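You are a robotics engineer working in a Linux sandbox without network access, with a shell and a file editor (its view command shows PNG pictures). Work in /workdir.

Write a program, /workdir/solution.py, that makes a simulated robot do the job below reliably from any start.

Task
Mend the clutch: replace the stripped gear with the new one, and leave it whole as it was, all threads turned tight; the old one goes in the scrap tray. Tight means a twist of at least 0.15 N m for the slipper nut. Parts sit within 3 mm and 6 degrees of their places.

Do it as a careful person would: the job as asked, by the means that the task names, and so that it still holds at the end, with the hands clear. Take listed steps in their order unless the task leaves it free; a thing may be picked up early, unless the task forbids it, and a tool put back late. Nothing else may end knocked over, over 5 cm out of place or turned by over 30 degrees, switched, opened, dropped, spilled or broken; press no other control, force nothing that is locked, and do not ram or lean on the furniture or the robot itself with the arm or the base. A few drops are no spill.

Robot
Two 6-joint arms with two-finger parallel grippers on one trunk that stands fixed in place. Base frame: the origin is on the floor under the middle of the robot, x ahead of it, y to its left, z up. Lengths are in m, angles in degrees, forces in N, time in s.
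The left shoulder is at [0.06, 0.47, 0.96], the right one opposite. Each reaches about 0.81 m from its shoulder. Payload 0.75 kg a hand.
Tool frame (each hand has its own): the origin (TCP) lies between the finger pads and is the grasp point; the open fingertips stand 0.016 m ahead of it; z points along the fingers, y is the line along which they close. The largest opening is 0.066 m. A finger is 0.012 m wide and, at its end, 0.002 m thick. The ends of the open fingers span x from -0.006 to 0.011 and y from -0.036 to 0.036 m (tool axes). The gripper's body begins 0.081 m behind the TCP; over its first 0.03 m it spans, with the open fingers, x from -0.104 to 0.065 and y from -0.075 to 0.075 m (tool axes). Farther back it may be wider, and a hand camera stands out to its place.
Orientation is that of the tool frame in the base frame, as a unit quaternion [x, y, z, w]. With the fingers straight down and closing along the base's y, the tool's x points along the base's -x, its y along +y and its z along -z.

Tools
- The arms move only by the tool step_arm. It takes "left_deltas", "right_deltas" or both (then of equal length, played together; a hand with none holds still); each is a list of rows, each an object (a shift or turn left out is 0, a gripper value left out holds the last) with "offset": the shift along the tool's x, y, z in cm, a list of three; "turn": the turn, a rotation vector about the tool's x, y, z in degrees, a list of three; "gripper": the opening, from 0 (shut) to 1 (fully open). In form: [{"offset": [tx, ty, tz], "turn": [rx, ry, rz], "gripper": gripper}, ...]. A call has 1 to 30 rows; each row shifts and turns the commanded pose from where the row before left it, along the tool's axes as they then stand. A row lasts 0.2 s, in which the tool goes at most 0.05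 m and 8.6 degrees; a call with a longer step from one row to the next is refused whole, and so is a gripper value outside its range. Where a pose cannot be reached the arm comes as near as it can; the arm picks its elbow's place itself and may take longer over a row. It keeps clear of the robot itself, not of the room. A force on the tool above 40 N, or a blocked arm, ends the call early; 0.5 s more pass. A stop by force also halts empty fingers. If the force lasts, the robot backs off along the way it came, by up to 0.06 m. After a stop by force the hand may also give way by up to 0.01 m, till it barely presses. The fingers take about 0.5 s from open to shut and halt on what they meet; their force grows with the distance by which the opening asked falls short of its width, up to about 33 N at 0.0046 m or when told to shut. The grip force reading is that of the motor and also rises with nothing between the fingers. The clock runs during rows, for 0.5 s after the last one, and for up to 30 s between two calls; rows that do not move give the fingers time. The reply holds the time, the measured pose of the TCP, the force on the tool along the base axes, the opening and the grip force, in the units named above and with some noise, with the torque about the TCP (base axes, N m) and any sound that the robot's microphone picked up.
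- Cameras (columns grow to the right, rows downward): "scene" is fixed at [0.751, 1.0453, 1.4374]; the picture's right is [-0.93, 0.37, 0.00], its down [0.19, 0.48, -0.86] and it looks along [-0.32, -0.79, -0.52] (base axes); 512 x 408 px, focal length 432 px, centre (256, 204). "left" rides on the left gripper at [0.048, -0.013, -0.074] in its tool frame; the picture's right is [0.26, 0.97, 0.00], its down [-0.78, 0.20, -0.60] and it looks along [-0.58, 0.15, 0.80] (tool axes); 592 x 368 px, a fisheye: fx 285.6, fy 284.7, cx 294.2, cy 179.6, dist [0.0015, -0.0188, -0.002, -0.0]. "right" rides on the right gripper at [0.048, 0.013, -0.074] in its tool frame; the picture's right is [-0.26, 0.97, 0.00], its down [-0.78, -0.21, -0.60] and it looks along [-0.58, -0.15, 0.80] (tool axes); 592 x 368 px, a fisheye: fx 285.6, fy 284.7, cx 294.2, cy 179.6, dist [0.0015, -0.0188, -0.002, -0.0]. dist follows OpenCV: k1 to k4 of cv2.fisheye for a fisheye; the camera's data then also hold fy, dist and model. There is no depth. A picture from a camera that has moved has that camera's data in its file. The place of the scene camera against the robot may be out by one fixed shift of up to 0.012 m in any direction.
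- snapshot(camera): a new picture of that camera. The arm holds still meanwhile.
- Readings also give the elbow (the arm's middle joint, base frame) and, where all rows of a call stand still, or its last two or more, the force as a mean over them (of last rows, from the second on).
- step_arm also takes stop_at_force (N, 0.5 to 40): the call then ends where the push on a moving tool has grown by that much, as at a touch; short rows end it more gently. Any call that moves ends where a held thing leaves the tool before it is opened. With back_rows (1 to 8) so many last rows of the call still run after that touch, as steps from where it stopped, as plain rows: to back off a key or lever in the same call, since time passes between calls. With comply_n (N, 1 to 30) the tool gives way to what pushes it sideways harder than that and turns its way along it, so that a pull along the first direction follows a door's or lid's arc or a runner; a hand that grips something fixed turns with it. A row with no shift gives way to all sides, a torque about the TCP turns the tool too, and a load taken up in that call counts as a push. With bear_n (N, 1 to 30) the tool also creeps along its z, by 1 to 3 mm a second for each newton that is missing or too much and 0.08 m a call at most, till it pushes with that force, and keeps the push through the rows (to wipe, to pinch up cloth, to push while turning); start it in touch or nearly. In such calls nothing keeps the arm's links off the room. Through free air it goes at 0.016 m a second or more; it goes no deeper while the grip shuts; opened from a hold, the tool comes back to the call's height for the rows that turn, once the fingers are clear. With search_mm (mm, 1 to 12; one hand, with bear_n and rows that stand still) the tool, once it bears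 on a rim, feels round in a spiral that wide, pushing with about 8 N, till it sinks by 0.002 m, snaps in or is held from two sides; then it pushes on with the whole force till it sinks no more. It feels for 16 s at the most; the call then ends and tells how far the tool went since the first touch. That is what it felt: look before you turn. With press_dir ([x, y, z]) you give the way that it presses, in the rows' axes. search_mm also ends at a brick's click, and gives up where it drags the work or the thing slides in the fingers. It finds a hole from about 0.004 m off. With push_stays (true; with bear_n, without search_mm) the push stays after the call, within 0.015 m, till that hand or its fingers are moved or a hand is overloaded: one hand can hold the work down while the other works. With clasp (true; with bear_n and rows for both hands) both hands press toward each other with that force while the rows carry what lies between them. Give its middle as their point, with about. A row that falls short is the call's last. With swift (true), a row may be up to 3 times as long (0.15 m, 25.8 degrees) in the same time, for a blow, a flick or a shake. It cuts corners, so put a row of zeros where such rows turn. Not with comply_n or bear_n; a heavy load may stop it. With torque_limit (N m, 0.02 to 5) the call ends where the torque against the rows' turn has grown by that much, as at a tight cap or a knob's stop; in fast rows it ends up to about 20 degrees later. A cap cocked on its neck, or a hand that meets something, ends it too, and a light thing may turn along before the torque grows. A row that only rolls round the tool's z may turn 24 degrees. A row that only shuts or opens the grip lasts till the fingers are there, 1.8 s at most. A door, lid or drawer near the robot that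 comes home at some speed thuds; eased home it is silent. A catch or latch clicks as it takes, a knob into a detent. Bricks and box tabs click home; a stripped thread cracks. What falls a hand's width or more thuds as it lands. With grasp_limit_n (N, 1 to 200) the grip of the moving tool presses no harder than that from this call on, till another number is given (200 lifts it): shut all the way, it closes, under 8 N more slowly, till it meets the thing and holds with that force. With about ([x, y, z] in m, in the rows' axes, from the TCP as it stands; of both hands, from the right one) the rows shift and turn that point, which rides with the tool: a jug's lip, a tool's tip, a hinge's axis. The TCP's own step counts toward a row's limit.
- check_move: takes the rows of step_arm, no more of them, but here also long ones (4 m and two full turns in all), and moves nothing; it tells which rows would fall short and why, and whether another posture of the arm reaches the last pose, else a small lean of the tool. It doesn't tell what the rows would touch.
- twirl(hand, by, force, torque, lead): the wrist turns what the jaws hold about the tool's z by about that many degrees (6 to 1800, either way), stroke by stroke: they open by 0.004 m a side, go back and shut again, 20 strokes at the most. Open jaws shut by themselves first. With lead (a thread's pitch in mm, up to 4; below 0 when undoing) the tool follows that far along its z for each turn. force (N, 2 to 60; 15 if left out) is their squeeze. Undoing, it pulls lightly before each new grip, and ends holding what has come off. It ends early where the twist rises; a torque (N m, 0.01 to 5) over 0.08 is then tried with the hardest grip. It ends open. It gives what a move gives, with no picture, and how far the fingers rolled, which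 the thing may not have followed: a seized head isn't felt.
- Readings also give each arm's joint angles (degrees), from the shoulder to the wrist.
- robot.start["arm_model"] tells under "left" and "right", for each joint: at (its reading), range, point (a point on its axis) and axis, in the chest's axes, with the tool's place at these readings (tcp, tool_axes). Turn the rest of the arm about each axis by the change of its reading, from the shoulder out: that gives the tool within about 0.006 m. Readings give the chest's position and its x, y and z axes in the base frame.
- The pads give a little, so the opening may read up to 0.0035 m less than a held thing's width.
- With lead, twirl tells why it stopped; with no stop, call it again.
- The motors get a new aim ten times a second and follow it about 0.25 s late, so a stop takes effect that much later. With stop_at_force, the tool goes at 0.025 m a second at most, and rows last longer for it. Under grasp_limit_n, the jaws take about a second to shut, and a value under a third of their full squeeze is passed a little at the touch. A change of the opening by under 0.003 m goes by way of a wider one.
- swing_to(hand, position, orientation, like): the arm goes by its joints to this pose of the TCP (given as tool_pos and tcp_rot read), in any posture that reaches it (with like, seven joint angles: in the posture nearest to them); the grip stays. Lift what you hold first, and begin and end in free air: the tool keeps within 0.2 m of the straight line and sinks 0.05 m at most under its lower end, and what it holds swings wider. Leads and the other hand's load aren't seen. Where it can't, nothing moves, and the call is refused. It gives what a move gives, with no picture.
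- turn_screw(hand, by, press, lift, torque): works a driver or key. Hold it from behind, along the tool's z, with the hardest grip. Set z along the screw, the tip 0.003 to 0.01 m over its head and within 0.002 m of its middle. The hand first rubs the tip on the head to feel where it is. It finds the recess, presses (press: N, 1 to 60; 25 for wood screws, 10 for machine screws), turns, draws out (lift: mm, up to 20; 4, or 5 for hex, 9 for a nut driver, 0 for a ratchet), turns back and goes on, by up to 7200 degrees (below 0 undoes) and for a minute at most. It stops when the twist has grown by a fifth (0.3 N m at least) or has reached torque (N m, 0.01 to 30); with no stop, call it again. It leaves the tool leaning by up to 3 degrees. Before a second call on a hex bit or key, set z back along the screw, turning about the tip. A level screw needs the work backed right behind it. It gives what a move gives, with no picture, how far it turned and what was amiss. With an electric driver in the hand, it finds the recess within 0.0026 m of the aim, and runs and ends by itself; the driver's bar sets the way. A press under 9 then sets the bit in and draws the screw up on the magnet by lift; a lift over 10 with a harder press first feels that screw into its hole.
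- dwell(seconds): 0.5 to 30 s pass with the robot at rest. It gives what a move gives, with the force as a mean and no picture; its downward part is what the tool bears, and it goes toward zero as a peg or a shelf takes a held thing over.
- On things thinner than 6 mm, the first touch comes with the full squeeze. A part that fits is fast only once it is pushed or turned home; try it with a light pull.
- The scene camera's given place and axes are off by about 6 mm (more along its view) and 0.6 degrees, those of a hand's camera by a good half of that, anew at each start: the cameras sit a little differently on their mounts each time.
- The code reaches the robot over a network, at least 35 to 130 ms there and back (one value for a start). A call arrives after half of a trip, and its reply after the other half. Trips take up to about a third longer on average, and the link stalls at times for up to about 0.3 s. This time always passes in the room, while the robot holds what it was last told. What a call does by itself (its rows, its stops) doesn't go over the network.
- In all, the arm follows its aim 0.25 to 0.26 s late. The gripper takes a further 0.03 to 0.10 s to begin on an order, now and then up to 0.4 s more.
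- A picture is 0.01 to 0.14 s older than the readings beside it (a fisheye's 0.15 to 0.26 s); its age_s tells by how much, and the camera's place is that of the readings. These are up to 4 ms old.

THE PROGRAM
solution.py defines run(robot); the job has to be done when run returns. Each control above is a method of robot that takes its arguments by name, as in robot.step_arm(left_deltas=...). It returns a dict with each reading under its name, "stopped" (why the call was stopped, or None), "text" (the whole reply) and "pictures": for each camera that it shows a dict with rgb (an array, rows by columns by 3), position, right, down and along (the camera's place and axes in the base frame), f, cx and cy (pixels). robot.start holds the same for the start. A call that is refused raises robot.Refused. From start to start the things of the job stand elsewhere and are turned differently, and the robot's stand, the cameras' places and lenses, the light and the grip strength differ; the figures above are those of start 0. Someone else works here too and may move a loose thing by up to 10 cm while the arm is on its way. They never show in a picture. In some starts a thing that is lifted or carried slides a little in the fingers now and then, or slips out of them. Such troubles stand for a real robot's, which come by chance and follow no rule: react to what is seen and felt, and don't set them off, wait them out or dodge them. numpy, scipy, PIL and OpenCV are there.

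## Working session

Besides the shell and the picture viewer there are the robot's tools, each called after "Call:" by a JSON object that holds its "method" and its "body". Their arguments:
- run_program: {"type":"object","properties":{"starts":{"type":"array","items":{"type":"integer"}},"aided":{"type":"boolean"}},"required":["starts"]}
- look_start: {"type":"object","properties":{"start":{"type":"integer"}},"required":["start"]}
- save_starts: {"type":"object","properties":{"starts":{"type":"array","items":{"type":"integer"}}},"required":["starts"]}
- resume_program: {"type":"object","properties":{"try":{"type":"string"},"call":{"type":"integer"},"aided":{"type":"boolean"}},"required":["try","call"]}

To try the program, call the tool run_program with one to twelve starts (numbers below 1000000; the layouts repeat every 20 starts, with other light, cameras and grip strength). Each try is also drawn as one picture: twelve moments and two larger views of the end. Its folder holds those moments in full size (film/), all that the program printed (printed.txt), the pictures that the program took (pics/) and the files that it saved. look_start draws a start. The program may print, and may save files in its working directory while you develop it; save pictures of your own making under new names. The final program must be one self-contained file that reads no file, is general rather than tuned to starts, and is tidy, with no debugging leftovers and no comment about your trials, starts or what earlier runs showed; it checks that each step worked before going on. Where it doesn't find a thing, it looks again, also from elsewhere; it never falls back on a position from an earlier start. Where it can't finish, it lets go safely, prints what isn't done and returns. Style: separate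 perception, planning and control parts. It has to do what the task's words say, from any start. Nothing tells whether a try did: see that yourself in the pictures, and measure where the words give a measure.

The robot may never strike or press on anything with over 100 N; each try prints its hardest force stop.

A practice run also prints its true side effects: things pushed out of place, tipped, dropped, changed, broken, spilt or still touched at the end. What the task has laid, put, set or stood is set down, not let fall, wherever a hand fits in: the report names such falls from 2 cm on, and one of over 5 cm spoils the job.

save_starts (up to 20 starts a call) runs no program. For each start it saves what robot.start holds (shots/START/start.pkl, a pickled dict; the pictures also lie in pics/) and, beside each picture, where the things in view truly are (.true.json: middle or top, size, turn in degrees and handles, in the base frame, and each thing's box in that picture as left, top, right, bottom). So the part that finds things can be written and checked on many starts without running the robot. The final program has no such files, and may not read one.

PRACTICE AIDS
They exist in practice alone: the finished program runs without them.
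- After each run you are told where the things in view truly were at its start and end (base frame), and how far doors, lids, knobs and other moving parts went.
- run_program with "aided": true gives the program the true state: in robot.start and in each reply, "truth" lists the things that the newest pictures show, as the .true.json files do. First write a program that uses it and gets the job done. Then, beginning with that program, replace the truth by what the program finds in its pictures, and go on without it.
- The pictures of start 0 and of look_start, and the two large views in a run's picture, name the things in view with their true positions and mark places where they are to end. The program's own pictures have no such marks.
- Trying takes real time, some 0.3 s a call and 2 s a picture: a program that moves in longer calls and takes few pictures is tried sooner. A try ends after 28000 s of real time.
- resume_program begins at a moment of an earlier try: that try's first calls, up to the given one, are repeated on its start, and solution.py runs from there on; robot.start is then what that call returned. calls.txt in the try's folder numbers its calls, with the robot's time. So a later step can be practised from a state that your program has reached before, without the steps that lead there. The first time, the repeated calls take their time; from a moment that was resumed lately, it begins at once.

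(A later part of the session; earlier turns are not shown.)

```bash
cd /workdir; grep -v "roll\|TRUTH\|> bring" runs/013_start14/trace.txt | awk '{$2="";print}' | cut -c1-150 | sed -n '1,22p;40,140p' | cut -c1-130; tail -32 runs/013_start14/trace.txt | awk '{$2="";print}' | cut -c1-90
```

```text
0  > survey
3  > calibrate left [377.13 258.66 15.06] (stripped gear,pressure plate,spring,spring retainer)
17  cal [-0.02 -0.85 0.75 1.73 0.27 0.04] [ 0.19 -1.96 10.94 0.44 0.08 -0.12] [363.4 255.65 1.58 -0.17 -0.63 -0.55] [2.57 2.76 1.7
17  take_stock v1 -> None [0] tray None white[487. 192. -0.]
17  take_stock v3 -> None [0] tray None white[488. 192. -0.]
17  take_stock v4 -> None [0] tray None white[488. 191. -0.]
17  take_stock v5 -> None [0] tray None white[488. 191. -0.]
17  take_stock v6 -> None [0] tray None white[488. 191. -0.]
17  take_stock v7 -> None [0] tray None white[488. 191. -0.]
17  > search [363.4 255.65 0. ] the scrap tray or the new gear
19  take_stock v8 -> None [0] tray None white[488. 191. -0.]
21  take_stock v9 -> None [0] tray None white[488. 191. -0.]
23  take_stock v10 -> None [0] tray [371.24 109.42 0. ] white[488. 191. -0.]
23  > unscrew
26  track_gearbox v11 -> True [0] [363.37 255.78 -0.09 0. -0.04 -0.49] [363.3 255.78 112.91]
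30  track_gearbox v12 -> True [0] [363.29 255.77 0.53 0.09 -0.06 -0.61] [363.18 255.6 113.53]
30  height_on_shaft v12 slipper nut -> 0.54 [0]
37  settle left [363.17 255.59 121.57] -> None [7] [-0.15 0.4 0.13 0.1 0.03 0.07]
43  track_gearbox v13 -> True [0] [363.38 256.07 0.67 0.11 -0.04 -0.67] [363.3 255.86 113.67]
43  height_on_shaft v13 slipper nut -> 0.96 [0]
46  settle left [363.29 255.84 122.13] -> None [3] [ 0.32 0.16 -0.24 -0.07 -0.12 -0.04]
52  track_gearbox v14 -> True [0] [363.09 255.95 0.75 0.06 -0. -0.72] [363.08 255.84 113.75]
144  track_gearbox v20 -> True [0] [362.9 255.99 0.59 0.06 -0.04 -0.74] [362.83 255.87 113.59]
144  height_on_shaft v20 slipper nut -> 6.09 [0]
144  > take_from_shaft slipper nut
148  track_gearbox v21 -> True [0] [362.97 255.63 0.18 -0. -0.03 -0.59] [362.9 255.64 113.18]
148  height_on_shaft v21 slipper nut -> 5.53 [0]
159  settle left [365.86 255.09 127.48] -> None [10] [-0.3 0.04 0.82 0.01 0.07 0.11]
160  seize slipper nut [362.91 255.64 108.98] [365.86 255.09 127.48] -> None [11] [ 1.37 0. 18.96 0.14 -0.33 0. ] o=24.8
162  > set_down slipper nut on the bench left/0
165  take_stock v22 -> None [0] tray [371.24 109.42 0. ] white[488. 191. -0.]
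170  feel_down left [366.24 364.67 18.5 ] -> 4.70 [3] [-2.35 0.42 4.73 0.07 0.44 0.07]
173  confirm slipper nut -> None [1] [362.74 365.91 -0.01]
173  > take_from_shaft spring retainer
178  track_gearbox v24 -> True [0] [362.74 255.78 0.28 -0.02 0.02 -0.56] [362.78 255.82 113.28]
178  height_on_shaft v24 spring retainer -> 3.58 [0]
191  settle left [365.72 255.26 113.28] -> None [12] [-0.05 0.46 -0.31 0.12 0.05 0.07]
192  seize spring retainer [362.77 255.81 95.28] [365.72 255.26 113.28] -> None [13] [ 2.75 0. 17.78 0.12 -0.07 0.11] o=17.0
196  > set_down spring retainer on the bench left/0
199  take_stock v25 -> None [0] tray [371.24 109.42 0. ] white[488. 191. -0.] brass[363. 366. -0.]
206  feel_down left [414.77 352.98 18. ] -> 0.15 [5] [-1.02 0.07 0.47 0.04 0.17 -0.04]
209  confirm spring retainer -> None [1] [412.96 355.23 0.11]
209  > take_from_shaft spring
214  track_gearbox v27 -> True [0] [363.34 255.6 0.11 -0.06 0. -0.6 ] [363.35 255.72 113.11]
214  height_on_shaft v27 spring -> 0.62 [0]
216  settle left [366.3 255.13 100.61] -> None [1] [ 0.11 0.06 -0.49 0.19 0.23 -0.01]
217  seize spring [363.35 255.68 81.11] [366.3 255.13 100.61] -> None [2] [ 2.89 0. 18.25 0.13 -0.38 0.01] o=13.9
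224  > set_down spring on the bench left/0
227  take_stock v28 -> None [0] tray [371.24 109.42 0. ] white[488. 191. -0.] brass[363. 366. -0.] black[413. 356. 0.]
234  feel_down left [406.34 395.01 19.5 ] -> -0.85 [5] [-1.01 -0.27 -0.72 -0.02 0.15 -0.02]
237  confirm spring -> None [1] [401.73 395.69 -0.01]
237  > take_from_shaft pressure plate
242  track_gearbox v30 -> True [0] [363. 255.6 0.27 -0.03 0.02 -0.56] [363.04 255.66 113.27]
242  height_on_shaft v30 pressure plate -> 0.82 [0]
246  settle left [365.97 255.09 90.52] -> None [3] [-0.01 0.4 -0.65 0.04 0.01 0.19]
247  seize pressure plate [363.03 255.63 69.27] [365.97 255.09 90.52] -> None [4] [ 3.03 0. 20.79 0.07 -0. 0.11] o=15.0
256  > set_down pressure plate on the bench left/0
259  take_stock v31 -> None [0] tray [371.24 109.42 0. ] white[488. 191. -0.] brass[363. 366. -0.] black[413. 355. 0.] red[402. 39
266  feel_down left [366.37 425.21 21.25] -> -0.12 [5] [-0.78 -0.88 0.09 -0.29 -0.21 0.15]
269  > search [363.4 425.65 0. ] the pressure plate
273  take_stock v33 -> None [0] tray [371.24 109.42 0. ] white[488. 191. -0.] brass[363. 366. -0.] black[413. 355. -0.] red[401. 3
273  confirm pressure plate -> None [5] [363.02 424.33 0. ]
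273  > take_from_shaft stripped gear
276  track_gearbox v34 -> True [0] [363.02 255.82 0.13 0.03 -0. -0.6 ] [363.01 255.76 113.13]
276  height_on_shaft v34 stripped gear -> 0.09 [0]
283  settle left [365.97 255.24 79.13] -> None [6] [-0.06 0.22 0. 0.16 0.04 -0.01]
284  seize stripped gear [363.02 255.79 61.13] [365.97 255.24 79.13] -> None [7] [ 3.02 0. 18.21 -0.16 -0.05 0.09] o=53.0
294  > set_down stripped gear in the scrap tray left/0
298  take_stock v35 -> None [0] tray [371.24 109.42 0. ] white[488. 191. -0.] brass[363. 366. -0.] black[413. 355. -0.] red[401. 3
304  feel_down left [373.2 107.14 22. ] -> 0.40 [4] [ 0.3 1.13 0.44 0.26 0.15 -0.02]
307  confirm stripped gear -> None [1] [371.7 110.67 3.99]
307  > take_from_bench new gear on the shaft
312  confirm new gear -> None [1] [470.17 125.43 -0. ]
317  confirm new gear -> None [1] [469.91 125.02 0.02]
320  settle left [467.45 123.3 20.02] 1.00 -> None [2] [ 0.17 0.03 0.23 0.01 -0.14 -0.08]
324  feel_down left [467.45 123.3 16.02] -> 0.06 [4] [ 0.07 0.52 0.64 0.12 -0.06 -0.07]
337  settle left [467.45 123.3 18.07] -> None [13] [ 0.34 0.44 0.19 0.16 -0.06 -0.08]
338  seize new gear [469.91 125.02 0.07] [467.45 123.3 18.07] -> None [14] [ 3.37 0. 18.3 0.35 0.09 -0.03] o=52.7
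339  > put_on_shaft new gear
344  track_gearbox v39 -> True [0] [363.17 255.8 -0.18 -0.01 -0.03 -0.68] [363.11 255.82 112.82]
344  measure_held v39 new gear -> None [0] [ 3.58 -0.08 17.25 0.18 -0.13 -0.03]
353  settle left [366.66 255.18 133.06] 0.30 -> None [9] [-0.37 0.11 0.72 -0.08 -0.06 -0.05]
377  feel_down left [366.66 255.18 78.06] -> 1.06 [24] [-0.77 0.48 1.25 0.01 -0.06 0.04]
381  track_gearbox v40 -> True [0] [363.01 255.77 0.35 0.03 -0.04 -0.63] [362.92 255.71 113.35]
381  height_on_shaft v40 new gear -> -0.54 [0]
381  > take_from_bench pressure plate on the shaft
385  confirm pressure plate -> None [1] [362.67 424.89 0.04]
390  settle left [365.64 424.44 23.29] 1.00 -> None [4] [-0.35 -1.13 -0.15 -0.19 -0.04 0.01]
394  feel_down left [365.64 424.44 19.04] -> 1.30 [4] [-2.37 -0.61 1.43 -0.14 0.31 0.05]
399  settle left [365.64 424.44 22.59] -> None [5] [ 0.06 -0.24 0.63 -0.2 -0.11 0.01]
400  seize pressure plate [362.67 424.89 1.34] [365.64 424.44 22.59] -> None [6] [ 3.35 0. 21.97 -0.18 0.16 -0.1 ] o=15.0
401  > put_on_shaft pressure plate
406  track_gearbox v42 -> True [0] [363.04 255.73 0.09 0.02 0.01 -0.66] [363.07 255.68 113.09]
406  measure_held v42 pressure plate -> None [0] [ 6.23 0.05 21. -0.69 0.02 -0.11]
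415  settle left [369.22 254.71 137.09] 0.30 -> None [9] [ 0.23 -0.23 0.33 -0.03 0.05 -0.08]
421  feel_down left [369.22 254.71 90.09] -> 38.06 [6] [ 0.78 -0.26 38.05 0.04 -0.03 -0. ]
424  track_gearbox v43 -> True [0] [363.16 255.62 0.26 0.03 0.02 -0.66] [363.21 255.56 113.26]
424  measure_held v43 pressure plate -> None [0] [ 6.97 -0.02 18.97 -1.79 0.98 -0.12]
432  settle left [369.85 254.92 135.34] 0.30 -> None [8] [-0.38 0.07 -0.42 0.04 0. -0.09]
435  feel_down left [369.85 254.92 88.34] -> 45.49 [3] [-0.17 0.35 45.2 0.11 0.14 0. ]
438  track_gearbox v44 -> True [0] [363.06 255.68 0.3 0.02 -0.01 -0.66] [363.04 255.64 113.3 ]
438  measure_held v44 pressure plate -> None [0] [ 7.3 -0.04 18.47 -2.23 1.3 -0.12]
447  settle left [370.93 254.91 134.91] 0.30 -> None [9] [-0.33 -0.16 -0.07 0.03 0.17 -0.05]
450  feel_down left [370.93 254.91 87.91] -> 46.39 [3] [-0.24 0.24 47.12 0.12 0.17 0.01]
453  track_gearbox v45 -> True [0] [362.96 255.86 0. 0.03 -0.01 -0.69] [362.93 255.81 113. ]
453  measure_held v45 pressure plate -> None [0] [ 7.3 0.01 18.59 -2.75 -1.02 -0.06]
460  settle left [371.25 256. 134.43] 0.30 -> None [7] [ 0.38 -0.04 -0.56 0.11 -0.01 0.01]
462  feel_down left [371.25 256. 87.43] -> 46.44 [2] [ 0.09 -0.65 46.27 -0.2 0.06 -0.23]
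465  track_gearbox v46 -> True [0] [363.26 256. -0.04 0.05 -0. -0.59] [363.25 255.9 112.96]
465  measure_held v46 pressure plate -> None [0] [ 7.33 0.03 18.49 -3.25 -1.12 -0.06]
476  settle left [370.66 256.42 134.28] 0.30 -> None [11] [ 0.41 0.12 0.12 -0.05 -0.16 0.01]
478  feel_down left [370.66 256.42 87.28] -> 47.23 [2] [ 0.09 -0.2 47.74 -0.14 0. 0.03]
481  track_gearbox v47 -> True [0] [363.29 255.74 0.23 0.03 -0.01 -0.69] [363.27 255.69 113.23]
481  measure_held v47 pressure plate -> None [0] [ 7.22 0.05 18.23 -3.66 -2.82 -0.02]
501  PRINT Trying again, because the left hand stays 1.0 mm off its goal.
501  > recover
503  > set_down pressure plate on the bench left/0
505  take_stock v48 -> None [0] tray [371.24 109.42 0. ] brass[363. 366. -0.] black[413. 355. -0.] red[401. 396. -0.] tan[372. 111
507  take_stock v49 -> None [0] tray [371.24 109.42 0. ] brass[363. 366. -0.] black[413. 356. 0.] red[401. 396. -0.] tan[372. 111.
512  feel_down left [366.37 425.21 21.25] -> 3.06 [3] [ 0.04 -1.5 3.06 -0.33 -0.42 0.1 ]
515  > search [363.4 425.65 0. ] the pressure plate
519  take_stock v51 -> None [0] tray [371.24 109.42 0. ] brass[362. 366. -0.] black[412. 356. -0.] red[401. 396. -0.] tan[372. 111
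519  confirm pressure plate -> None [5] [360.54 424.85 -0. ]
864  roll left 10 0.03 -> None [1] T=0.08 o=24.8 q6=34.7 [362.11 255.99 122.03]
865  roll left 10 0.03 -> None [1] T=0.10 o=24.8 q6=24.7 [362.13 256.08 122.03]
866  roll left 10 0.03 -> None [1] T=0.08 o=24.8 q6=15.0 [362.11 256.09 121.93]
867  roll left 10 0.03 -> None [1] T=0.11 o=24.8 q6=5.0 [362.11 256.19 121.92]
868  roll left 10 0.03 -> None [1] T=0.12 o=24.8 q6=-5.3 [362.21 256.29 121.92]
869  roll left 10 0.03 -> None [1] T=0.06 o=24.8 q6=-15.0 [362.21 256.38 121.92]
870  roll left 10 0.03 -> None [1] T=0.09 o=24.8 q6=-25.1 [362.31 256.48 121.92]
871  roll left 10 0.03 -> None [1] T=0.12 o=24.8 q6=-35.2 [362.4 256.49 121.82]
872  roll left 10 0.03 -> None [1] T=0.12 o=24.8 q6=-45.3 [362.6 256.48 121.82]
873  roll left 10 0.03 -> None [1] T=0.13 o=24.8 q6=-55.0 [362.81 256.3 121.81]
874  roll left 10 0.03 -> None [1] T=0.12 o=24.8 q6=-65.1 [362.8 256.3 121.81]
875  roll left 10 0.03 -> None [1] T=0.09 o=24.8 q6=-75.3 [362.89 256.3 121.8 ]
876  roll left 10 0.03 -> None [1] T=0.14 o=24.8 q6=-85.2 [362.93 256.3 121.71]
877  roll left 10 0.03 -> None [1] T=0.16 o=24.8 q6=-94.8 [363.02 256.2 121.71]
878  roll left 3 0.01 -> None [1] T=0.16 o=24.8 q6=-98.0 [363.12 256.2 121.72]
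879  roll left 3 0.01 -> None [1] T=0.17 o=24.8 q6=-101.0 [363.12 256.19 121.72]
880  roll left 3 0.01 -> None [1] T=0.23 o=24.8 q6=-104.1 [363.11 256.19 121.71]
881  roll left 3 0.01 -> None [1] T=0.18 o=24.8 q6=-107.0 [363.12 256.19 121.72]
882  roll left 3 0.01 -> None [1] T=0.07 o=24.5 q6=-110.1 [363.21 256.19 121.81]
883  roll left 10 0.03 -> None [1] T=0.22 o=24.1 q6=-119.9 [363.42 256.47 121.71]
884  roll left 3 0.01 -> None [1] T=0.24 o=24.1 q6=-122.8 [363.42 256.38 121.71]
885  roll left 3 0.01 -> None [1] T=0.27 o=24.1 q6=-126.1 [363.43 256.37 121.81]
886  roll left 3 0.01 -> None [1] T=0.25 o=24.1 q6=-128.7 [363.32 256.38 121.82]
887  roll left 3 0.01 -> None [1] T=0.30 o=24.1 q6=-132.0 [363.32 256.38 121.82]
888  roll left 3 0.01 -> None [1] T=0.37 o=24.1 q6=-134.8 [363.31 256.27 121.92]
893  TRUTH v72 slipper nut [368. 260. 108.] tilt 0
893  TRUTH v72 scrap tray [379. 116. 4.] tilt None
893  TRUTH v72 scrap tray [379. 116. 10.] tilt 0
893  track_gearbox v72 -> True [0] [363.11 255.69 0.26 0.01 -0.02 -0.8 ] [363.07 255.66 11
893  height_on_shaft v72 slipper nut -> -0.84 [0]
893  PRINT The clutch is mended.
896  END real 1311 cpu 29 views 73
```

```bash
cd /workdir && ls && cat build.sh && wc -l src/*.py && cat src/a_geometry.py src/b_model.py
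```

```text
build.sh
dev
pics
runs
shots
solution.py
src
start0
#!/bin/sh
# build.sh [dev [extra files]] : concatenates src/ into solution.py
cd /workdir
if [ "$1" = dev ]; then shift; cat src/[a-y]*.py src/z_dev.py "$@" > solution.py; else cat src/[a-y]*.py > solution.py; fi
python -c "import ast;ast.parse(open('solution.py').read())"
  201 src/a_geometry.py
   67 src/b_model.py
  393 src/c_perception.py
  177 src/d_planning.py
  136 src/e_control.py
  438 src/f_task.py
   86 src/z_dev.py
 1498 total
"""Replace the stripped gear of a slipper clutch.

The hand camera and the arm are calibrated against the gearbox; then the nut is
unscrewed, the stack is laid out on the bench, the gears are exchanged and the
stack is rebuilt and tightened.

Lengths are in mm and angles in degrees.  A pose is a 4x4 matrix.  The bench
frame is the robot's base frame with z counted from the bench top.
"""
from collections import namedtuple
from dataclasses import dataclass

import cv2
import numpy as np
from scipy.optimize import least_squares
from scipy.spatial.transform import Rotation


class Mishap(Exception):
    """A step did not work out; the message tells what was seen or felt."""


# ======================================================================
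# Geometry
# ======================================================================


def twist(values):
    """Pose from a shift (first three values) and a rotation vector."""
    pose = np.eye(4)
    pose[:3, :3] = cv2.Rodrigues(np.radians(np.asarray(values[3:], float)))[0]
    pose[:3, 3] = values[:3]
    return pose


def untwist(pose):
    turned = Rotation.from_matrix(pose[:3, :3]).as_rotvec(degrees=True)
    return np.concatenate([pose[:3, 3], turned])


def shift(x=0.0, y=0.0, z=0.0):
    return twist((x, y, z, 0, 0, 0))


def turn(x=0.0, y=0.0, z=0.0):
    return twist((0, 0, 0, x, y, z))


def frame(origin, axes):
    """Pose from an origin and three roughly orthonormal axes."""
    pose = shift(*origin)
    pose[:3, :3] = Rotation.from_matrix(np.transpose(axes)).as_matrix()
    return pose


def inverse(pose):
    return np.linalg.inv(pose)


def carry(pose, points):
    return np.asarray(points, float) @ pose[:3, :3].T + pose[:3, 3]


def length(vectors):
    return np.linalg.norm(vectors, axis=-1)


def unit(vectors):
    return vectors / np.maximum(length(vectors), 1e-9)[..., None]


def bearing(vector):
    return np.degrees(np.arctan2(vector[1], vector[0]))


def wrapped(angle):
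    return (angle + 180) % 360 - 180


def tilt(pose):
    """Angle between a pose's z and the vertical."""
    return np.degrees(np.arccos(np.clip(pose[2, 2], -1, 1)))


def heading(pose):
    return bearing(pose[:, 0])


def levelled(pose):
    """The pose stood upright on the bench."""
    return shift(*pose[:2, 3]) @ turn(z=heading(pose))


def downward(yaw=0.0, lean=0.0):
    """Tool pointing down, its camera facing `yaw` and its tips leaning that way."""
    return turn(z=yaw) @ turn(y=180 - lean)


def circle(radius, height=0.0, count=24):
    angle = np.linspace(0, 2 * np.pi, count, endpoint=False)
    return np.stack([radius * np.cos(angle), radius * np.sin(angle), np.full(count, height)], -1)


def line(first, last, count):
    return np.linspace(np.asarray(first, float), np.asarray(last, float), count)


def grid(half, step, height=0.0):
    """Square grid of points in a level plane, indexed [y, x]."""
    ticks = np.arange(-round(half / step), round(half / step) + 1) * step
    x, y = np.meshgrid(ticks, ticks)
    return np.stack([x, y, np.full(x.shape, float(height))], -1)


class Linkage:
    """Kinematics of one arm, with the corrections that calibration finds."""

    def __init__(self, start, side):
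        model = start["arm_model"][side]
        chest = frame(1000 * np.asarray(start["chest position"]), start["chest axes"])
        self.side = side
        self.used = length(np.asarray(model["axis"], float)) > 0.5
        self.home = np.asarray(model["at"], float)[self.used]
        self.limits = np.asarray(model["range"], float)[self.used]
        self.pivots = carry(chest, 1000 * np.asarray(model["point"])[self.used])
        self.axes = unit(np.asarray(model["axis"], float)[self.used]) @ chest[:3, :3].T
        self.home_tool = chest @ frame(1000 * np.asarray(model["tcp"]), model["tool_axes"])
        picture = start["pictures"][side]
        eye = frame(1000 * np.asarray(picture["position"]),
                    [picture["right"], picture["down"], picture["along"]])
        self.given_mount = inverse(self.chain(self.read(start))[0]) @ eye
        self.mount = self.given_mount
        self.offsets = np.zeros(6)
        self.base = shift(z=-USUAL_BENCH_HEIGHT)

    def chain(self, joints):
        """Uncorrected tool pose in the base frame, and its Jacobian."""
        pose, pivots, axes = np.eye(4), [], []
        for pivot, axis, angle in zip(self.pivots, self.axes, joints - self.home):
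            pivots.append(carry(pose, pivot))
            axes.append(pose[:3, :3] @ axis)
            link = turn(*(axis * angle))
            link[:3, 3] = pivot - link[:3, :3] @ pivot
            pose = pose @ link
        pose = pose @ self.home_tool
        sweep = np.radians(np.cross(axes, pose[:3, 3] - pivots))
        return pose, np.hstack([sweep, axes]).T

    @staticmethod
    def gap(goal, pose):
        return np.concatenate([goal[:3, 3] - pose[:3, 3], untwist(goal @ inverse(pose))[3:]])

    def told(self, reply):
        """Tool pose as the robot reports it."""
        axes = Rotation.from_quat(reply[self.side + "_tcp_rot"]).as_matrix().T
        return frame(1000 * np.asarray(reply[self.side + "_tool_pos"]), axes)

    def read(self, reply):
        """Joint readings, sharpened by the more finely rounded tool pose."""
        joints = np.asarray(reply[self.side + "_joint angles"], float)[self.used]
        pose, jacobian = self.chain(joints)
        gap = self.gap(self.told(reply), pose)
        return joints + np.linalg.solve(jacobian.T @ jacobian + np.eye(6), jacobian.T @ gap)

    def tool(self, joints):
        """True tool pose in the bench frame."""
        return self.base @ self.chain(joints + self.offsets)[0]

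    def solve(self, goal, joints):
        """Joints, near the given ones, that bring the uncorrected chain to a pose."""
        for _ in range(60):
            pose, jacobian = self.chain(joints)
            gap = self.gap(goal, pose)
            if np.abs(gap).max() < 0.005:
                return wrapped(joints)
            step = np.linalg.solve(jacobian.T @ jacobian + 1e-3 * np.eye(6), jacobian.T @ gap)
            joints = joints + step * min(1.0, 20 / np.abs(step).max())
        raise Mishap(f"a pose is beyond the {self.side} arm's reach")

    def joints_for(self, tool, near):
        """Joint readings at which the tool truly has the given pose."""
        return self.solve(inverse(self.base) @ tool, near + self.offsets) - self.offsets

    def outward(self, point):
        """Level vector from the shoulder to a point."""
        return point[:2] - carry(self.base, self.pivots[1])[:2]

    def stretch(self, tool):
        """The share of the arm's full length that a tool pose takes."""
        wrist = carry(tool, (0, 0, -length(self.home_tool[:3, 3] - self.pivots[4])))
        full = length(self.pivots[2] - self.pivots[1]) + length(self.pivots[4] - self.pivots[2])
        return length(wrist - carry(self.base, self.pivots[1])) / full

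    def drawn_in(self, tool):
        """The pose itself or, if that is too far away, one nearer to the shoulder."""
        inward = shift(*(-3 * unit(self.outward(tool[:3, 3]))))
        for _ in range(200):
            if self.stretch(tool) < 0.98:
                break
            tool = inward @ tool
        return tool


# ======================================================================
# What the things look like
# ======================================================================

USUAL_BENCH_HEIGHT = 850.0      # where the search begins; the true height is measured


@dataclass(frozen=True)
class Part:
    """A round part of the clutch; its frame lies in the middle of its underside."""
    name: str
    colour: str
    discs: tuple        # (radius, bottom, top) of each cylinder, from below
    bore: float         # radius
    seat: float         # height of the underside when the clutch is whole
    teeth: float = 0.0  # how far teeth or knurls stand out of the mean radius

    @property
    def radius(self):
        return self.discs[0][0]

    @property
    def height(self):
        return self.discs[-1][2]

    @property
    def width(self):
        """Diameter of the uppermost cylinder, by which it is held."""
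        return 2 * self.discs[-1][0]

    @property
    def grip_height(self):
        _, bottom, top = self.discs[-1]
        return bottom + 0.25 * (top - bottom)


OLD_GEAR = Part("stripped gear", "tan", ((26.3, 0, 8),), 3.2, 61.0, 0.9)
NEW_GEAR = Part("new gear", "white", ((26.3, 0, 8),), 3.2, 61.0, 0.9)
PLATE = Part("pressure plate", "blue", ((17.6, 0, 3), (8.0, 3, 12)), 3.3, 69.0)
SPRING = Part("spring", "red", ((7.0, 0, 14),), 4.5, 81.0)
RETAINER = Part("spring retainer", "black", ((8.6, 0, 8),), 4.0, 95.0)
NUT = Part("slipper nut", "brass", ((12.3, 0, 10),), 3.2, 103.0, 0.5)
CLAMPING_PARTS = (PLATE, SPRING, RETAINER, NUT)

TRAY_HALF, TRAY_RIM, TRAY_FLOOR = 50.0, 20.0, 4.0

# Gearbox frame: origin on the bench under the shaft, x toward the pinion.
SHAFT_TOP = 113.0
BASE_CORNERS = np.array([(-42, -62, 12), (62, -62, 12), (62, 62, 12), (-42, 62, 12)], float)
SCREWS = np.array([(-30, -50, 15.3), (50, -50, 15.3), (50, 50, 15.3), (-30, 50, 15.3),
                   (-14, 36, 49.3), (0, 36, 49.3), (35, -12.5, 52.2), (35, 12.5, 52.2)])
MOTOR_PLATE = (circle(17, 50) + (35, 0, 0))[np.arange(-7, 8)]
HOUSING = np.vstack([line((-24, 28, z), (10, 28, z), 6) for z in (30, 46)])
GEARBOX_DISCS = np.array([      # x, y, z and radius of level discs that fill its bulk
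    (0, 0, 47, 22), (18, 0, 49, 22), (32, 0, 49, 23), (35, 0, 30, 16), (35, 0, 69, 10),
    (35, 0, 61, 10), (-6, 22, 46, 24), (-6, 22, 28, 24), (0, 0, 28, 20), (0, 0, 61, 18)], float)

# Tool frame, with y counted outward from a finger's inner face.
WIDEST = 66.0
FINGERTIP = np.array([3.0, 0.0, 16.0])
FINGER_OUTLINE = np.array([(13.15, 13.3, -10), (7.95, 2.25, 15.8), (7.95, 0, 15.8),
                           (-1.75, 0, 16), (-14.65, 3.5, -20)])
FINGER_ROOT = np.array([(19, 27, -40), (24, 38, -62), (-27, 7, -55), (-34, 30, -75), (0, 30, -75)], float)
HAND_BODY = np.vstack([line((x, -75, -81), (x, 75, -81), 11) for x in (-35, 0, 35)]
                      + [line((x, -30, z), (x, 30, z), 5) for x, z in ((50, -70), (68, -74), (-75, -100), (-115, -100))])
```

```bash
cd /workdir && cat src/c_perception.py
```

```text
# ======================================================================
# Perception
# ======================================================================

Marks = namedtuple("Marks", "points pixels normals noise")
Marks.__doc__ = "Model points, each seen on a line through a pixel, with that line's normal."
Fit = namedtuple("Fit", "view pose doubt support")
Fit.__doc__ = "A pose fitted in a view, its covariance and the share of marks that bear it out."

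SURE = 0.68                                     # support from which a fit is believed
UNCALIBRATED_SPREAD = (30, 30, 25, 5, 5, 15)
STANDING_SPREAD = (5, 5, 0.7, 0.1, 0.1, 5)
LYING_SPREAD = (5, 5, 0.1, 0.1, 0.1, 0.1)


def joined(groups):
    return Marks(*(np.concatenate(column) for column in zip(*groups)))


def ramp(values, low, high):
    return np.clip((values - low) / (high - low), 0, 1)


class View:
    """A picture of a hand camera, with the arm's posture when it was taken."""

    def __init__(self, picture, linkage, joints, opening):
        self.rgb = np.asarray(picture["rgb"], np.float32)
        self.grey = self.rgb.mean(axis=2)
        self.hsv = cv2.split(cv2.cvtColor(cv2.blur(self.rgb, (3, 3)), cv2.COLOR_RGB2HSV))
        self.colours = {}
        self.slopes = np.gradient(16 * np.sqrt(cv2.GaussianBlur(self.rgb, (0, 0), 0.7) + 8), axis=(1, 0))
        self.focal = np.array([picture["f"], picture["fy"]])
        self.centre = np.array([picture["cx"], picture["cy"]])
        self.lens = np.append(np.asarray(picture["dist"], float)[::-1], 1.0)
        self.linkage, self.joints, self.opening = linkage, joints, opening
        self.place()

    def place(self):
        """Work out where the camera stood, by the arm's present calibration."""
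        self.tool = self.linkage.tool(self.joints)
        self.eye = self.tool @ self.linkage.mount
        self.open = np.zeros(self.grey.shape, np.float32)
        cv2.circle(self.open, np.int32(self.centre), int(self.focal[0]), 1.0, -1)
        for side in (-1, 1):
            corners = self.finger(np.vstack([FINGER_OUTLINE, FINGER_ROOT]), side)
            chords = line(corners[:, None], corners[None], 6).reshape(-1, 3)
            hull = cv2.convexHull(np.int32(np.round(self.project(carry(self.tool, chords)))))
            cv2.fillConvexPoly(self.open, hull, 0.0)
        self.open = cv2.erode(self.open, np.ones((5, 5)), borderValue=0)

    def finger(self, points, side):
        return (points + (0, self.opening / 2, 0)) * (1, side, 1)

    def project(self, points):
        rays = (np.asarray(points, float) - self.eye[:3, 3]) @ self.eye[:3, :3]
        across = np.maximum(length(rays[..., :2]), 1e-9)
        angle = np.minimum(np.arctan2(across, rays[..., 2]), 1.5)
        scale = angle * np.polyval(self.lens, angle ** 2) / across
        return rays[..., :2] * scale[..., None] * self.focal + self.centre

    @staticmethod
    def pick(image, pixels, method=cv2.INTER_LINEAR):
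        """Values of an image at any array of pixels."""
        flat = np.float32(pixels).reshape(-1, 2)
        rows = np.resize(flat, (len(flat) // 512 + 1, 512, 2))
        values = cv2.remap(image, rows, None, method).reshape(-1, *image.shape[2:])
        return values[:len(flat)].reshape(pixels.shape[:-1] + image.shape[2:])

    def at(self, image, points):
        return self.pick(image, self.project(points))

    def sees(self, points, pose=np.eye(4), discs=()):
        """Which points of a frame are in the picture, behind no finger and none of its level discs."""
        seen = self.at(self.open, carry(pose, points)) > 0.5
        sight = carry(inverse(pose), self.eye[:3, 3]) - points
        for x, y, z, radius in discs:
            share = (z - points[..., 2]) / sight[..., 2]
            crossing = points[..., :2] + sight[..., :2] * share[..., None]
            seen &= (share < 0.002) | (length(crossing - (x, y)) > radius)
        return seen

    def likeness(self, colour):
        """How well each pixel matches a named colour, from 0 to 1."""
        hue, tint, light = self.hsv

        def near(middle, width):
            return ramp(np.abs(wrapped(hue - middle)), width + 6, width)

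        rules = {
            "wood": lambda: near(44, 13) * ramp(tint + np.maximum(light - 210, 0) / 300, 0.47, 0.57) * ramp(light, 70, 100),
            "grey": lambda: ramp(tint, 0.42, 0.3),
            "orange": lambda: near(22, 8) * ramp(tint, 0.3, 0.45) * ramp(light, 90, 130),
            "red": lambda: near(0, 12) * ramp(tint, 0.35, 0.5) * ramp(light, 30, 50),
            "blue": lambda: near(212, 25) * ramp(tint, 0.15, 0.3),
            "white": lambda: ramp(tint, 0.36, 0.26) * ramp(light, 110, 150),
            "black": lambda: ramp(light * (0.6 + tint), 125, 90),
            "tan": lambda: near(34, 14) * ramp(tint, 0.66, 0.56) * ramp(tint, 0.12, 0.22),
            "brass": lambda: near(42, 18) * ramp(tint, 0.15, 0.3) * ramp(light, 50, 80),
        }
        if colour not in self.colours:
            self.colours[colour] = np.float32(rules[colour]())
        return self.colours[colour]


def part_discs(part, pose, margin=0.0):
    """The end faces of a part's cylinders as (x, y, z, radius)."""
    return [(*carry(pose, (0, 0, z)), radius + margin) for radius, *ends in part.discs for z in ends]


def seek_edges(view, image, pose, points, tangents, reach, least, noise):
    """Find, across each model edge, where the image falls most steeply going outward.

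    Tangents run anticlockwise as the camera sees them.  In a colour image any change counts.
    """
    pixels = view.project(carry(pose, points))
    along = unit(view.project(carry(pose, points + 0.1 * unit(tangents))) - pixels)
    normals = along[:, ::-1] * (-1, 1)
    steps = np.arange(-reach - 1, reach + 1.1, 0.5)
    probes = pixels[:, None] + normals[:, None] * steps[:, None]
    profile = sum(view.pick(image, probes + aside * along[:, None], cv2.INTER_CUBIC)
                  for aside in (-1, 0, 1)) / 3
    fall = profile[:, :-2] - profile[:, 2:]
    fall = length(fall) if fall.ndim == 3 else fall
    rows, best = np.arange(len(points)), 1 + fall[:, 1:-1].argmax(axis=1)
    before, peak, after = (fall[rows, best + k] for k in (-1, 0, 1))
    found = (peak > least) & (peak >= np.maximum(before, after))
    offset = steps[best + 1] + 0.25 * (after - before) / np.maximum(2 * peak - before - after, 1e-6)
    pixels = pixels + normals * offset[:, None]
    return Marks(points[found], pixels[found], normals[found], np.full(found.sum(), noise))


def seek_screws(view, pose, screws, reach):
    """Find the dark sockets of bright screw heads, within `reach` mm of where they belong."""
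    groups = [Marks(np.zeros((0, 3)), np.zeros((0, 2)), np.zeros((0, 2)), np.zeros(0))]
    for screw in screws:
        spots = screw + grid(reach, 0.125)
        socket = view.pick(view.grey, view.project(carry(pose, spots)), cv2.INTER_CUBIC)
        head = view.at(view.grey, carry(pose, spots[:, :, None] + circle(1.9, count=12)))
        score = cv2.GaussianBlur(np.sort(head)[..., :8].mean(axis=2) - socket, (0, 0), 2.5)
        best = np.unravel_index(score.argmax(), score.shape)
        if score[best] > 3 and 0 < min(best) and max(best) < len(score) - 1:
            pixel = view.project(carry(pose, spots[best]))
            noise = 0.2 + 2.0 / score[best]
            groups.append(Marks(np.array([screw] * 2), np.array([pixel] * 2), np.eye(2), np.full(2, noise)))
    return joined(groups)


def misses(view, pose, marks):
    return np.sum((view.project(carry(pose, marks.points)) - marks.pixels) * marks.normals, axis=1)


def fit_pose(view, marks, pose, expected, spread):
    """Robustly fit a pose to marks; `spread` tells how far it may lie from the expected one."""
    pull = np.diag(1.0 / np.asarray(spread, float))
    for leniency in (8, 4, 2, 2, 2):
        miss = misses(view, pose, marks)
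        slopes = np.stack([misses(view, pose @ twist(0.01 * axis), marks) - miss for axis in np.eye(6)], 1)
        weights = 1 / np.hypot(marks.noise, miss / leniency)
        system = np.vstack([100 * slopes * weights[:, None], pull])
        errors = np.concatenate([miss * weights, pull @ untwist(inverse(expected) @ pose)])
        pose = pose @ twist(np.linalg.lstsq(system, -errors, rcond=None)[0])
    return pose, np.linalg.inv(system.T @ system)


def hits(view, pose, marks):
    return np.sum(np.abs(misses(view, pose, marks)) < 1.0)


def polygon_edges(corners, count, closed=True):
    """Points and tangents along the sides of a polygon, short of its corners."""
    sides = list(zip(corners, np.roll(corners, -1, axis=0)))[:None if closed else -1]
    points = np.vstack([line(first, last, count + 2)[1:-1] for first, last in sides])
    return points, np.repeat([last - first for first, last in sides], count, axis=0)


def peaks(score, count, apart):
    """Indices of the highest maxima of a map that lie `apart` cells from each other."""
    score = np.array(score, np.float32)
    for _ in range(count):
        row, column = np.unravel_index(score.argmax(), score.shape)
        yield row, column
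        cv2.circle(score, (int(column), int(row)), int(apart), -1e9, -1)


def fit_fingers(view):
    """Fit the tool frame to the outline of the two dark fingers."""
    outlines = [polygon_edges(view.finger(FINGER_OUTLINE, side)[::side], 12, closed=False) for side in (-1, 1)]
    points, tangents = (np.vstack(column) for column in zip(*outlines))
    points, tangents = points[length(tangents) > 5], tangents[length(tangents) > 5]
    points, tangents = carry(shift(*-view.linkage.given_mount[:3, 3]), points), tangents
    expected = pose = view.tool @ shift(*view.linkage.given_mount[:3, 3])
    dark = ramp(view.grey, 75, 35)
    for image, reach, least in ((dark, 24, 0.2), (dark, 12, 0.2), (dark, 5, 0.2), (-view.grey, 2.5, 15)):
        marks = seek_edges(view, image, pose, points, tangents, reach, least, 0.5)
        pose, doubt = fit_pose(view, marks, pose, expected, (8, 8, 8, 1, 1, 1))
    view.debug = (marks, pose)
    return Fit(view, pose, doubt, hits(view, pose, marks) / len(points))


def fit_gearbox(view, expected, spread, stack, hiding=(), reaches=(6, 3), screws_needed=2):
    """Refine the gearbox's pose from its base outline, its screws and the parts on its shaft."""
    pose = expected
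    points, tangents = polygon_edges(BASE_CORNERS, 20)
    paleness = view.rgb[..., 2] / (view.rgb[..., 0] + 20)
    discs = [*GEARBOX_DISCS, *hiding]
    for part in stack:
        discs += part_discs(part, shift(z=part.seat), 1.0)
    for reach in (*reaches, None):
        seen = view.sees(points, pose, discs)
        if reach:
            groups = [seek_edges(view, paleness, pose, points[seen], tangents[seen], reach, 0.04, 1.0)]
        else:
            groups = [seek_edges(view, view.rgb, pose, points[seen], tangents[seen], 1.5, 8, 0.7),
                      seek_screws(view, pose, SCREWS[view.sees(SCREWS, pose, discs)], 2.0)]
        if PLATE in stack:
            rim = circle(PLATE.radius, PLATE.seat + PLATE.discs[0][2])
            rim = rim[view.sees(rim, pose, discs)]
            blue = view.rgb[..., 2] - view.rgb[..., 0]
            groups.append(seek_edges(view, blue, pose, rim, np.cross((0, 0, 1), rim), reach or 2, 10, 1.5))
        if NUT in stack and not reach:
            bore = circle(NUT.bore, SHAFT_TOP, 12)
            bore = bore[view.sees(bore, pose)]
            groups.append(seek_edges(view, -view.grey, pose, bore, np.cross((0, 0, 1), bore), 2.5, 8, 0.5))
        pose, doubt = fit_pose(view, joined(groups), pose, expected, spread)
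    view.debug = (joined(groups), pose, groups)
    enough = hits(view, pose, groups[1]) >= 2 * screws_needed
    return Fit(view, pose, doubt, enough * hits(view, pose, groups[0]) / max(seen.sum(), 20))


def find_rectangles(view, colour, half, height, step):
    """The best places for a coloured rectangle on the wood, each with a score of at most 1."""
    spots = grid(440, step, height) + (*view.eye[:2, 3], 0)
    seen = np.float32(view.sees(spots))
    within = (view.at(view.likeness(colour), spots) - 0.5) * seen
    around = (view.at(view.likeness("wood"), spots) * seen - 2 * within - 0.5 * seen) / 3
    yaws, scores = np.arange(0, 180, 6), []
    for yaw in yaws:
        outside = (np.abs(carry(turn(z=-yaw), grid(100, step))[..., :2]) - half).max(axis=2)
        inner, outer = np.float32(np.abs(outside + 8) < 8), np.float32(np.abs(outside - 8) < 8)
        scores.append(cv2.filter2D(within, -1, inner / inner.sum()) + cv2.filter2D(around, -1, outer / outer.sum()))
    best, turned = np.max(scores, axis=0), yaws[np.argmax(scores, axis=0)]
    return [(shift(*spots[cell]) @ turn(z=turned[cell]), best[cell]) for cell in peaks(best, 3, 50 / step)]


def find_tray(view):
    """Pose of the red scrap tray, if the picture shows it."""
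    pose, score = find_rectangles(view, "red", TRAY_HALF, TRAY_RIM / 2, 3.0)[0]
    view.dbg = score
    return pose @ shift(z=-TRAY_RIM / 2) if score > 0.6 else None


def find_gearbox(view, stack, spread):
    """Search a whole picture for the grey base with its orange motor plate; a pose or None."""
    middle, half = BASE_CORNERS.mean(axis=0), np.ptp(BASE_CORNERS, axis=0)[:2] / 2
    tests = [(view.likeness("orange"), MOTOR_PLATE), (view.likeness("black"), HOUSING)]
    tests += [(2 * view.likeness(part.colour), circle(0.8 * part.radius, part.seat + part.discs[0][2]))
              for part in (NEW_GEAR, PLATE) if part in stack]
    best, best_score = None, 0.2 * sum(image.max() for image, _ in tests)
    for rectangle, _ in find_rectangles(view, "grey", half, middle[2], 4.0):
        for yaw in range(0, 360, 90):
            guess = rectangle @ turn(z=yaw) @ shift(*-middle)
            fit = fit_gearbox(view, guess, spread, stack, reaches=(12, 6, 3), screws_needed=0)
            score = fit.support * sum(view.at(image, carry(fit.pose, points)).mean() for image, points in tests)
            if fit.support > 0.65 and score > best_score:
                best, best_score = fit.pose, score
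                view.dbg = (fit.support, score)
    return best


def part_outline(view, part, pose):
    """Points and tangents of the edges that a part shows to the camera: its rims, and its bore."""
    eye = carry(inverse(pose), view.eye[:3, 3])
    aside = unit(np.cross((0, 0, 1), eye))
    points, tangents = [], []
    for radius, bottom, top in part.discs:
        for z, in_sight in ((bottom, eye[2] < bottom), (top, eye[2] > top)):
            rim = circle(radius, z, 20 + 2 * int(radius))
            rim = rim[in_sight | (rim[:, :2] @ eye[:2] > radius ** 2)]
            points.append(rim)
            tangents.append(np.cross((0, 0, 1), rim))
        for side in (-radius * aside, radius * aside):
            points.append(line(side + (0, 0, bottom), side + (0, 0, top), 5)[1:-1])
            tangents.append(np.tile((0, 0, 1), (3, 1)))
    bore = circle(part.bore, part.height if eye[2] > part.height / 2 else 0, 20)
    edges = [(np.vstack(points), np.vstack(tangents)), (bore, np.cross((0, 0, 1), bore))]
    discs = part_discs(part, np.eye(4), -0.3)
    return [(points[seen], tangents[seen]) for points, tangents in edges
            for seen in [view.sees(points, pose, discs)]]


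def part_surface(view, part, pose):
    """Points on those faces of a part that look toward the camera."""
    eye = carry(inverse(pose), view.eye[:3, 3])
    points = []
    for radius, bottom, top in part.discs:
        wall = circle(radius - 1, (bottom + top) / 2)
        points.append(wall[wall[:, :2] @ eye[:2] > 0.5 * radius * length(eye[:2])])
        points += [circle(part.bore + share * (radius - part.bore), top if eye[2] > top else bottom, 12)
                   for share in (0.4, 0.7)]
    points = np.vstack(points)
    return points[view.sees(points, pose)]


def part_evidence(view, part, pose, moves):
    """Colour, rim and bore evidence, each from 0 to 1, for a part shifted by each of the moves."""
    surface = carry(pose, part_surface(view, part, pose))
    scores = [view.at(view.likeness(part.colour), surface + moves[:, None]).sum(axis=1) / max(len(surface), 15)]
    for (points, tangents), usual in zip(part_outline(view, part, pose), (25, 15)):
        along = unit(view.project(carry(pose, points + 0.1 * unit(tangents))) - view.project(carry(pose, points)))
        pixels = view.project(carry(pose, points) + moves[:, None])
        du, dv = (view.pick(slope, pixels) for slope in view.slopes)
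        across = length(dv * along[:, :1] - du * along[:, 1:])
        scores.append((across ** 2 / (across ** 2 + 6.0 ** 2)).sum(axis=1) / max(len(points), usual))
    return np.stack(scores, axis=1)


def fit_part(view, part, expected, spread, slack):
    """Fit a part that lies within `slack` mm, as the camera sees it, of where it is expected."""
    moves = grid(slack, 0.5).reshape(-1, 3)
    pose = shift(*moves[part_evidence(view, part, expected, moves).sum(axis=1).argmax()]) @ expected
    scale = view.focal[0] / length(view.eye[:3, 3] - pose[:3, 3])
    for _ in range(3):
        rims, bore = part_outline(view, part, pose)
        rough = part.teeth * scale
        marks = joined([seek_edges(view, view.rgb, pose, *rims, 2 + round(rough), 5, 0.8 + rough),
                        seek_edges(view, view.rgb, pose, *bore, 2, 5, 0.6)])
        pose, doubt = fit_pose(view, marks, pose, expected, spread)
    evidence = part_evidence(view, part, pose, np.zeros((1, 3)))[0]
    view.debug = (marks, pose, evidence)
    return Fit(view, pose, doubt, np.prod(evidence) ** (1 / 3))


def part_candidates(view, part, around, radius):
    """Places within a radius where the picture has a patch of the part's size and colour."""
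    step = 1.5
    spots = grid(radius + 40, step, part.discs[0][2]) + (*around, 0)
    seen = np.float32(view.sees(spots))
    distance = length(grid(part.radius + 8, step))

    def mean_within(image, inner, outer):
        ring = np.float32((distance >= inner) & (distance <= outer))
        return cv2.filter2D(view.at(image, spots) * seen, -1, ring / ring.sum())

    colour = view.likeness(part.colour)
    score = mean_within(colour, part.bore, part.radius)
    if part.colour in ("brass", "tan"):
        face, hole = mean_within(view.grey, part.bore + 1, 8), mean_within(view.grey, 0, part.bore - 1)
        score *= (face - hole) / (face + 20)
    else:
        score -= mean_within(colour, part.radius + 3, part.radius + 8)
    score *= seen * (length(spots[..., :2] - around) < radius)
    return [spots[cell][:2] for cell in peaks(score, 4, part.radius / step) if score[cell] > 0.12]


def find_part(view, part, around, radius, floor=0.0):
    """The best fit of a part that lies within a radius of a point, or None."""
    fits = [fit_part(view, part, shift(*spot, floor), LYING_SPREAD, 4)
            for spot in part_candidates(view, part, around, radius)]
    return max((fit for fit in fits if fit.support > SURE), key=lambda fit: fit.support, default=None)


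def calibrate(linkage, gearbox_fits, finger_fits):
    """Set an arm's joint offsets and camera mount so that all its views agree.

    Returns the gearbox's pose and, for each view of it, how far it disagrees.
    """
    floor = np.diag([0.1, 0.1, 0.1, 0.05, 0.05, 0.05]) ** 2

    def condensed(fit):
        return inverse(fit.pose) @ fit.view.eye, np.linalg.cholesky(np.linalg.inv(fit.doubt + floor)).T

    boxes = [(fit.view.joints, *condensed(fit)) for fit in gearbox_fits]
    fingers = [condensed(fit) for fit in finger_fits]
    guess, given = gearbox_fits[0].pose, linkage.given_mount
    level = levelled(guess)
    spread = np.array([1, 1, 1, 4, 4, 4] + [4, 4, 4, 0.7, 0.7, 0.7] + [50, 50, 50, 0.7, 0.7, 20])

    def errors(values):
        mount, box = given @ twist(values[6:12]), level @ twist(values[12:])
        rows = [weight @ untwist(seen @ inverse(linkage.base @ linkage.chain(joints + values[:6])[0] @ mount) @ box)
                for joints, seen, weight in boxes]
        rows += [weight @ untwist(seen @ inverse(mount) @ shift(*given[:3, 3])) / np.sqrt(len(fingers))
                 for seen, weight in fingers]
        return np.concatenate(rows + [values / spread])

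    result = least_squares(errors, np.zeros(18), method="lm")
    result = least_squares(errors, result.x, loss="soft_l1", f_scale=2.0, max_nfev=10)
    linkage.offsets, linkage.mount = result.x[:6], given @ twist(result.x[6:12])
    linkage.debug = result
    return level @ twist(result.x[12:]), length(result.fun[:6 * len(boxes)].reshape(-1, 6))
```

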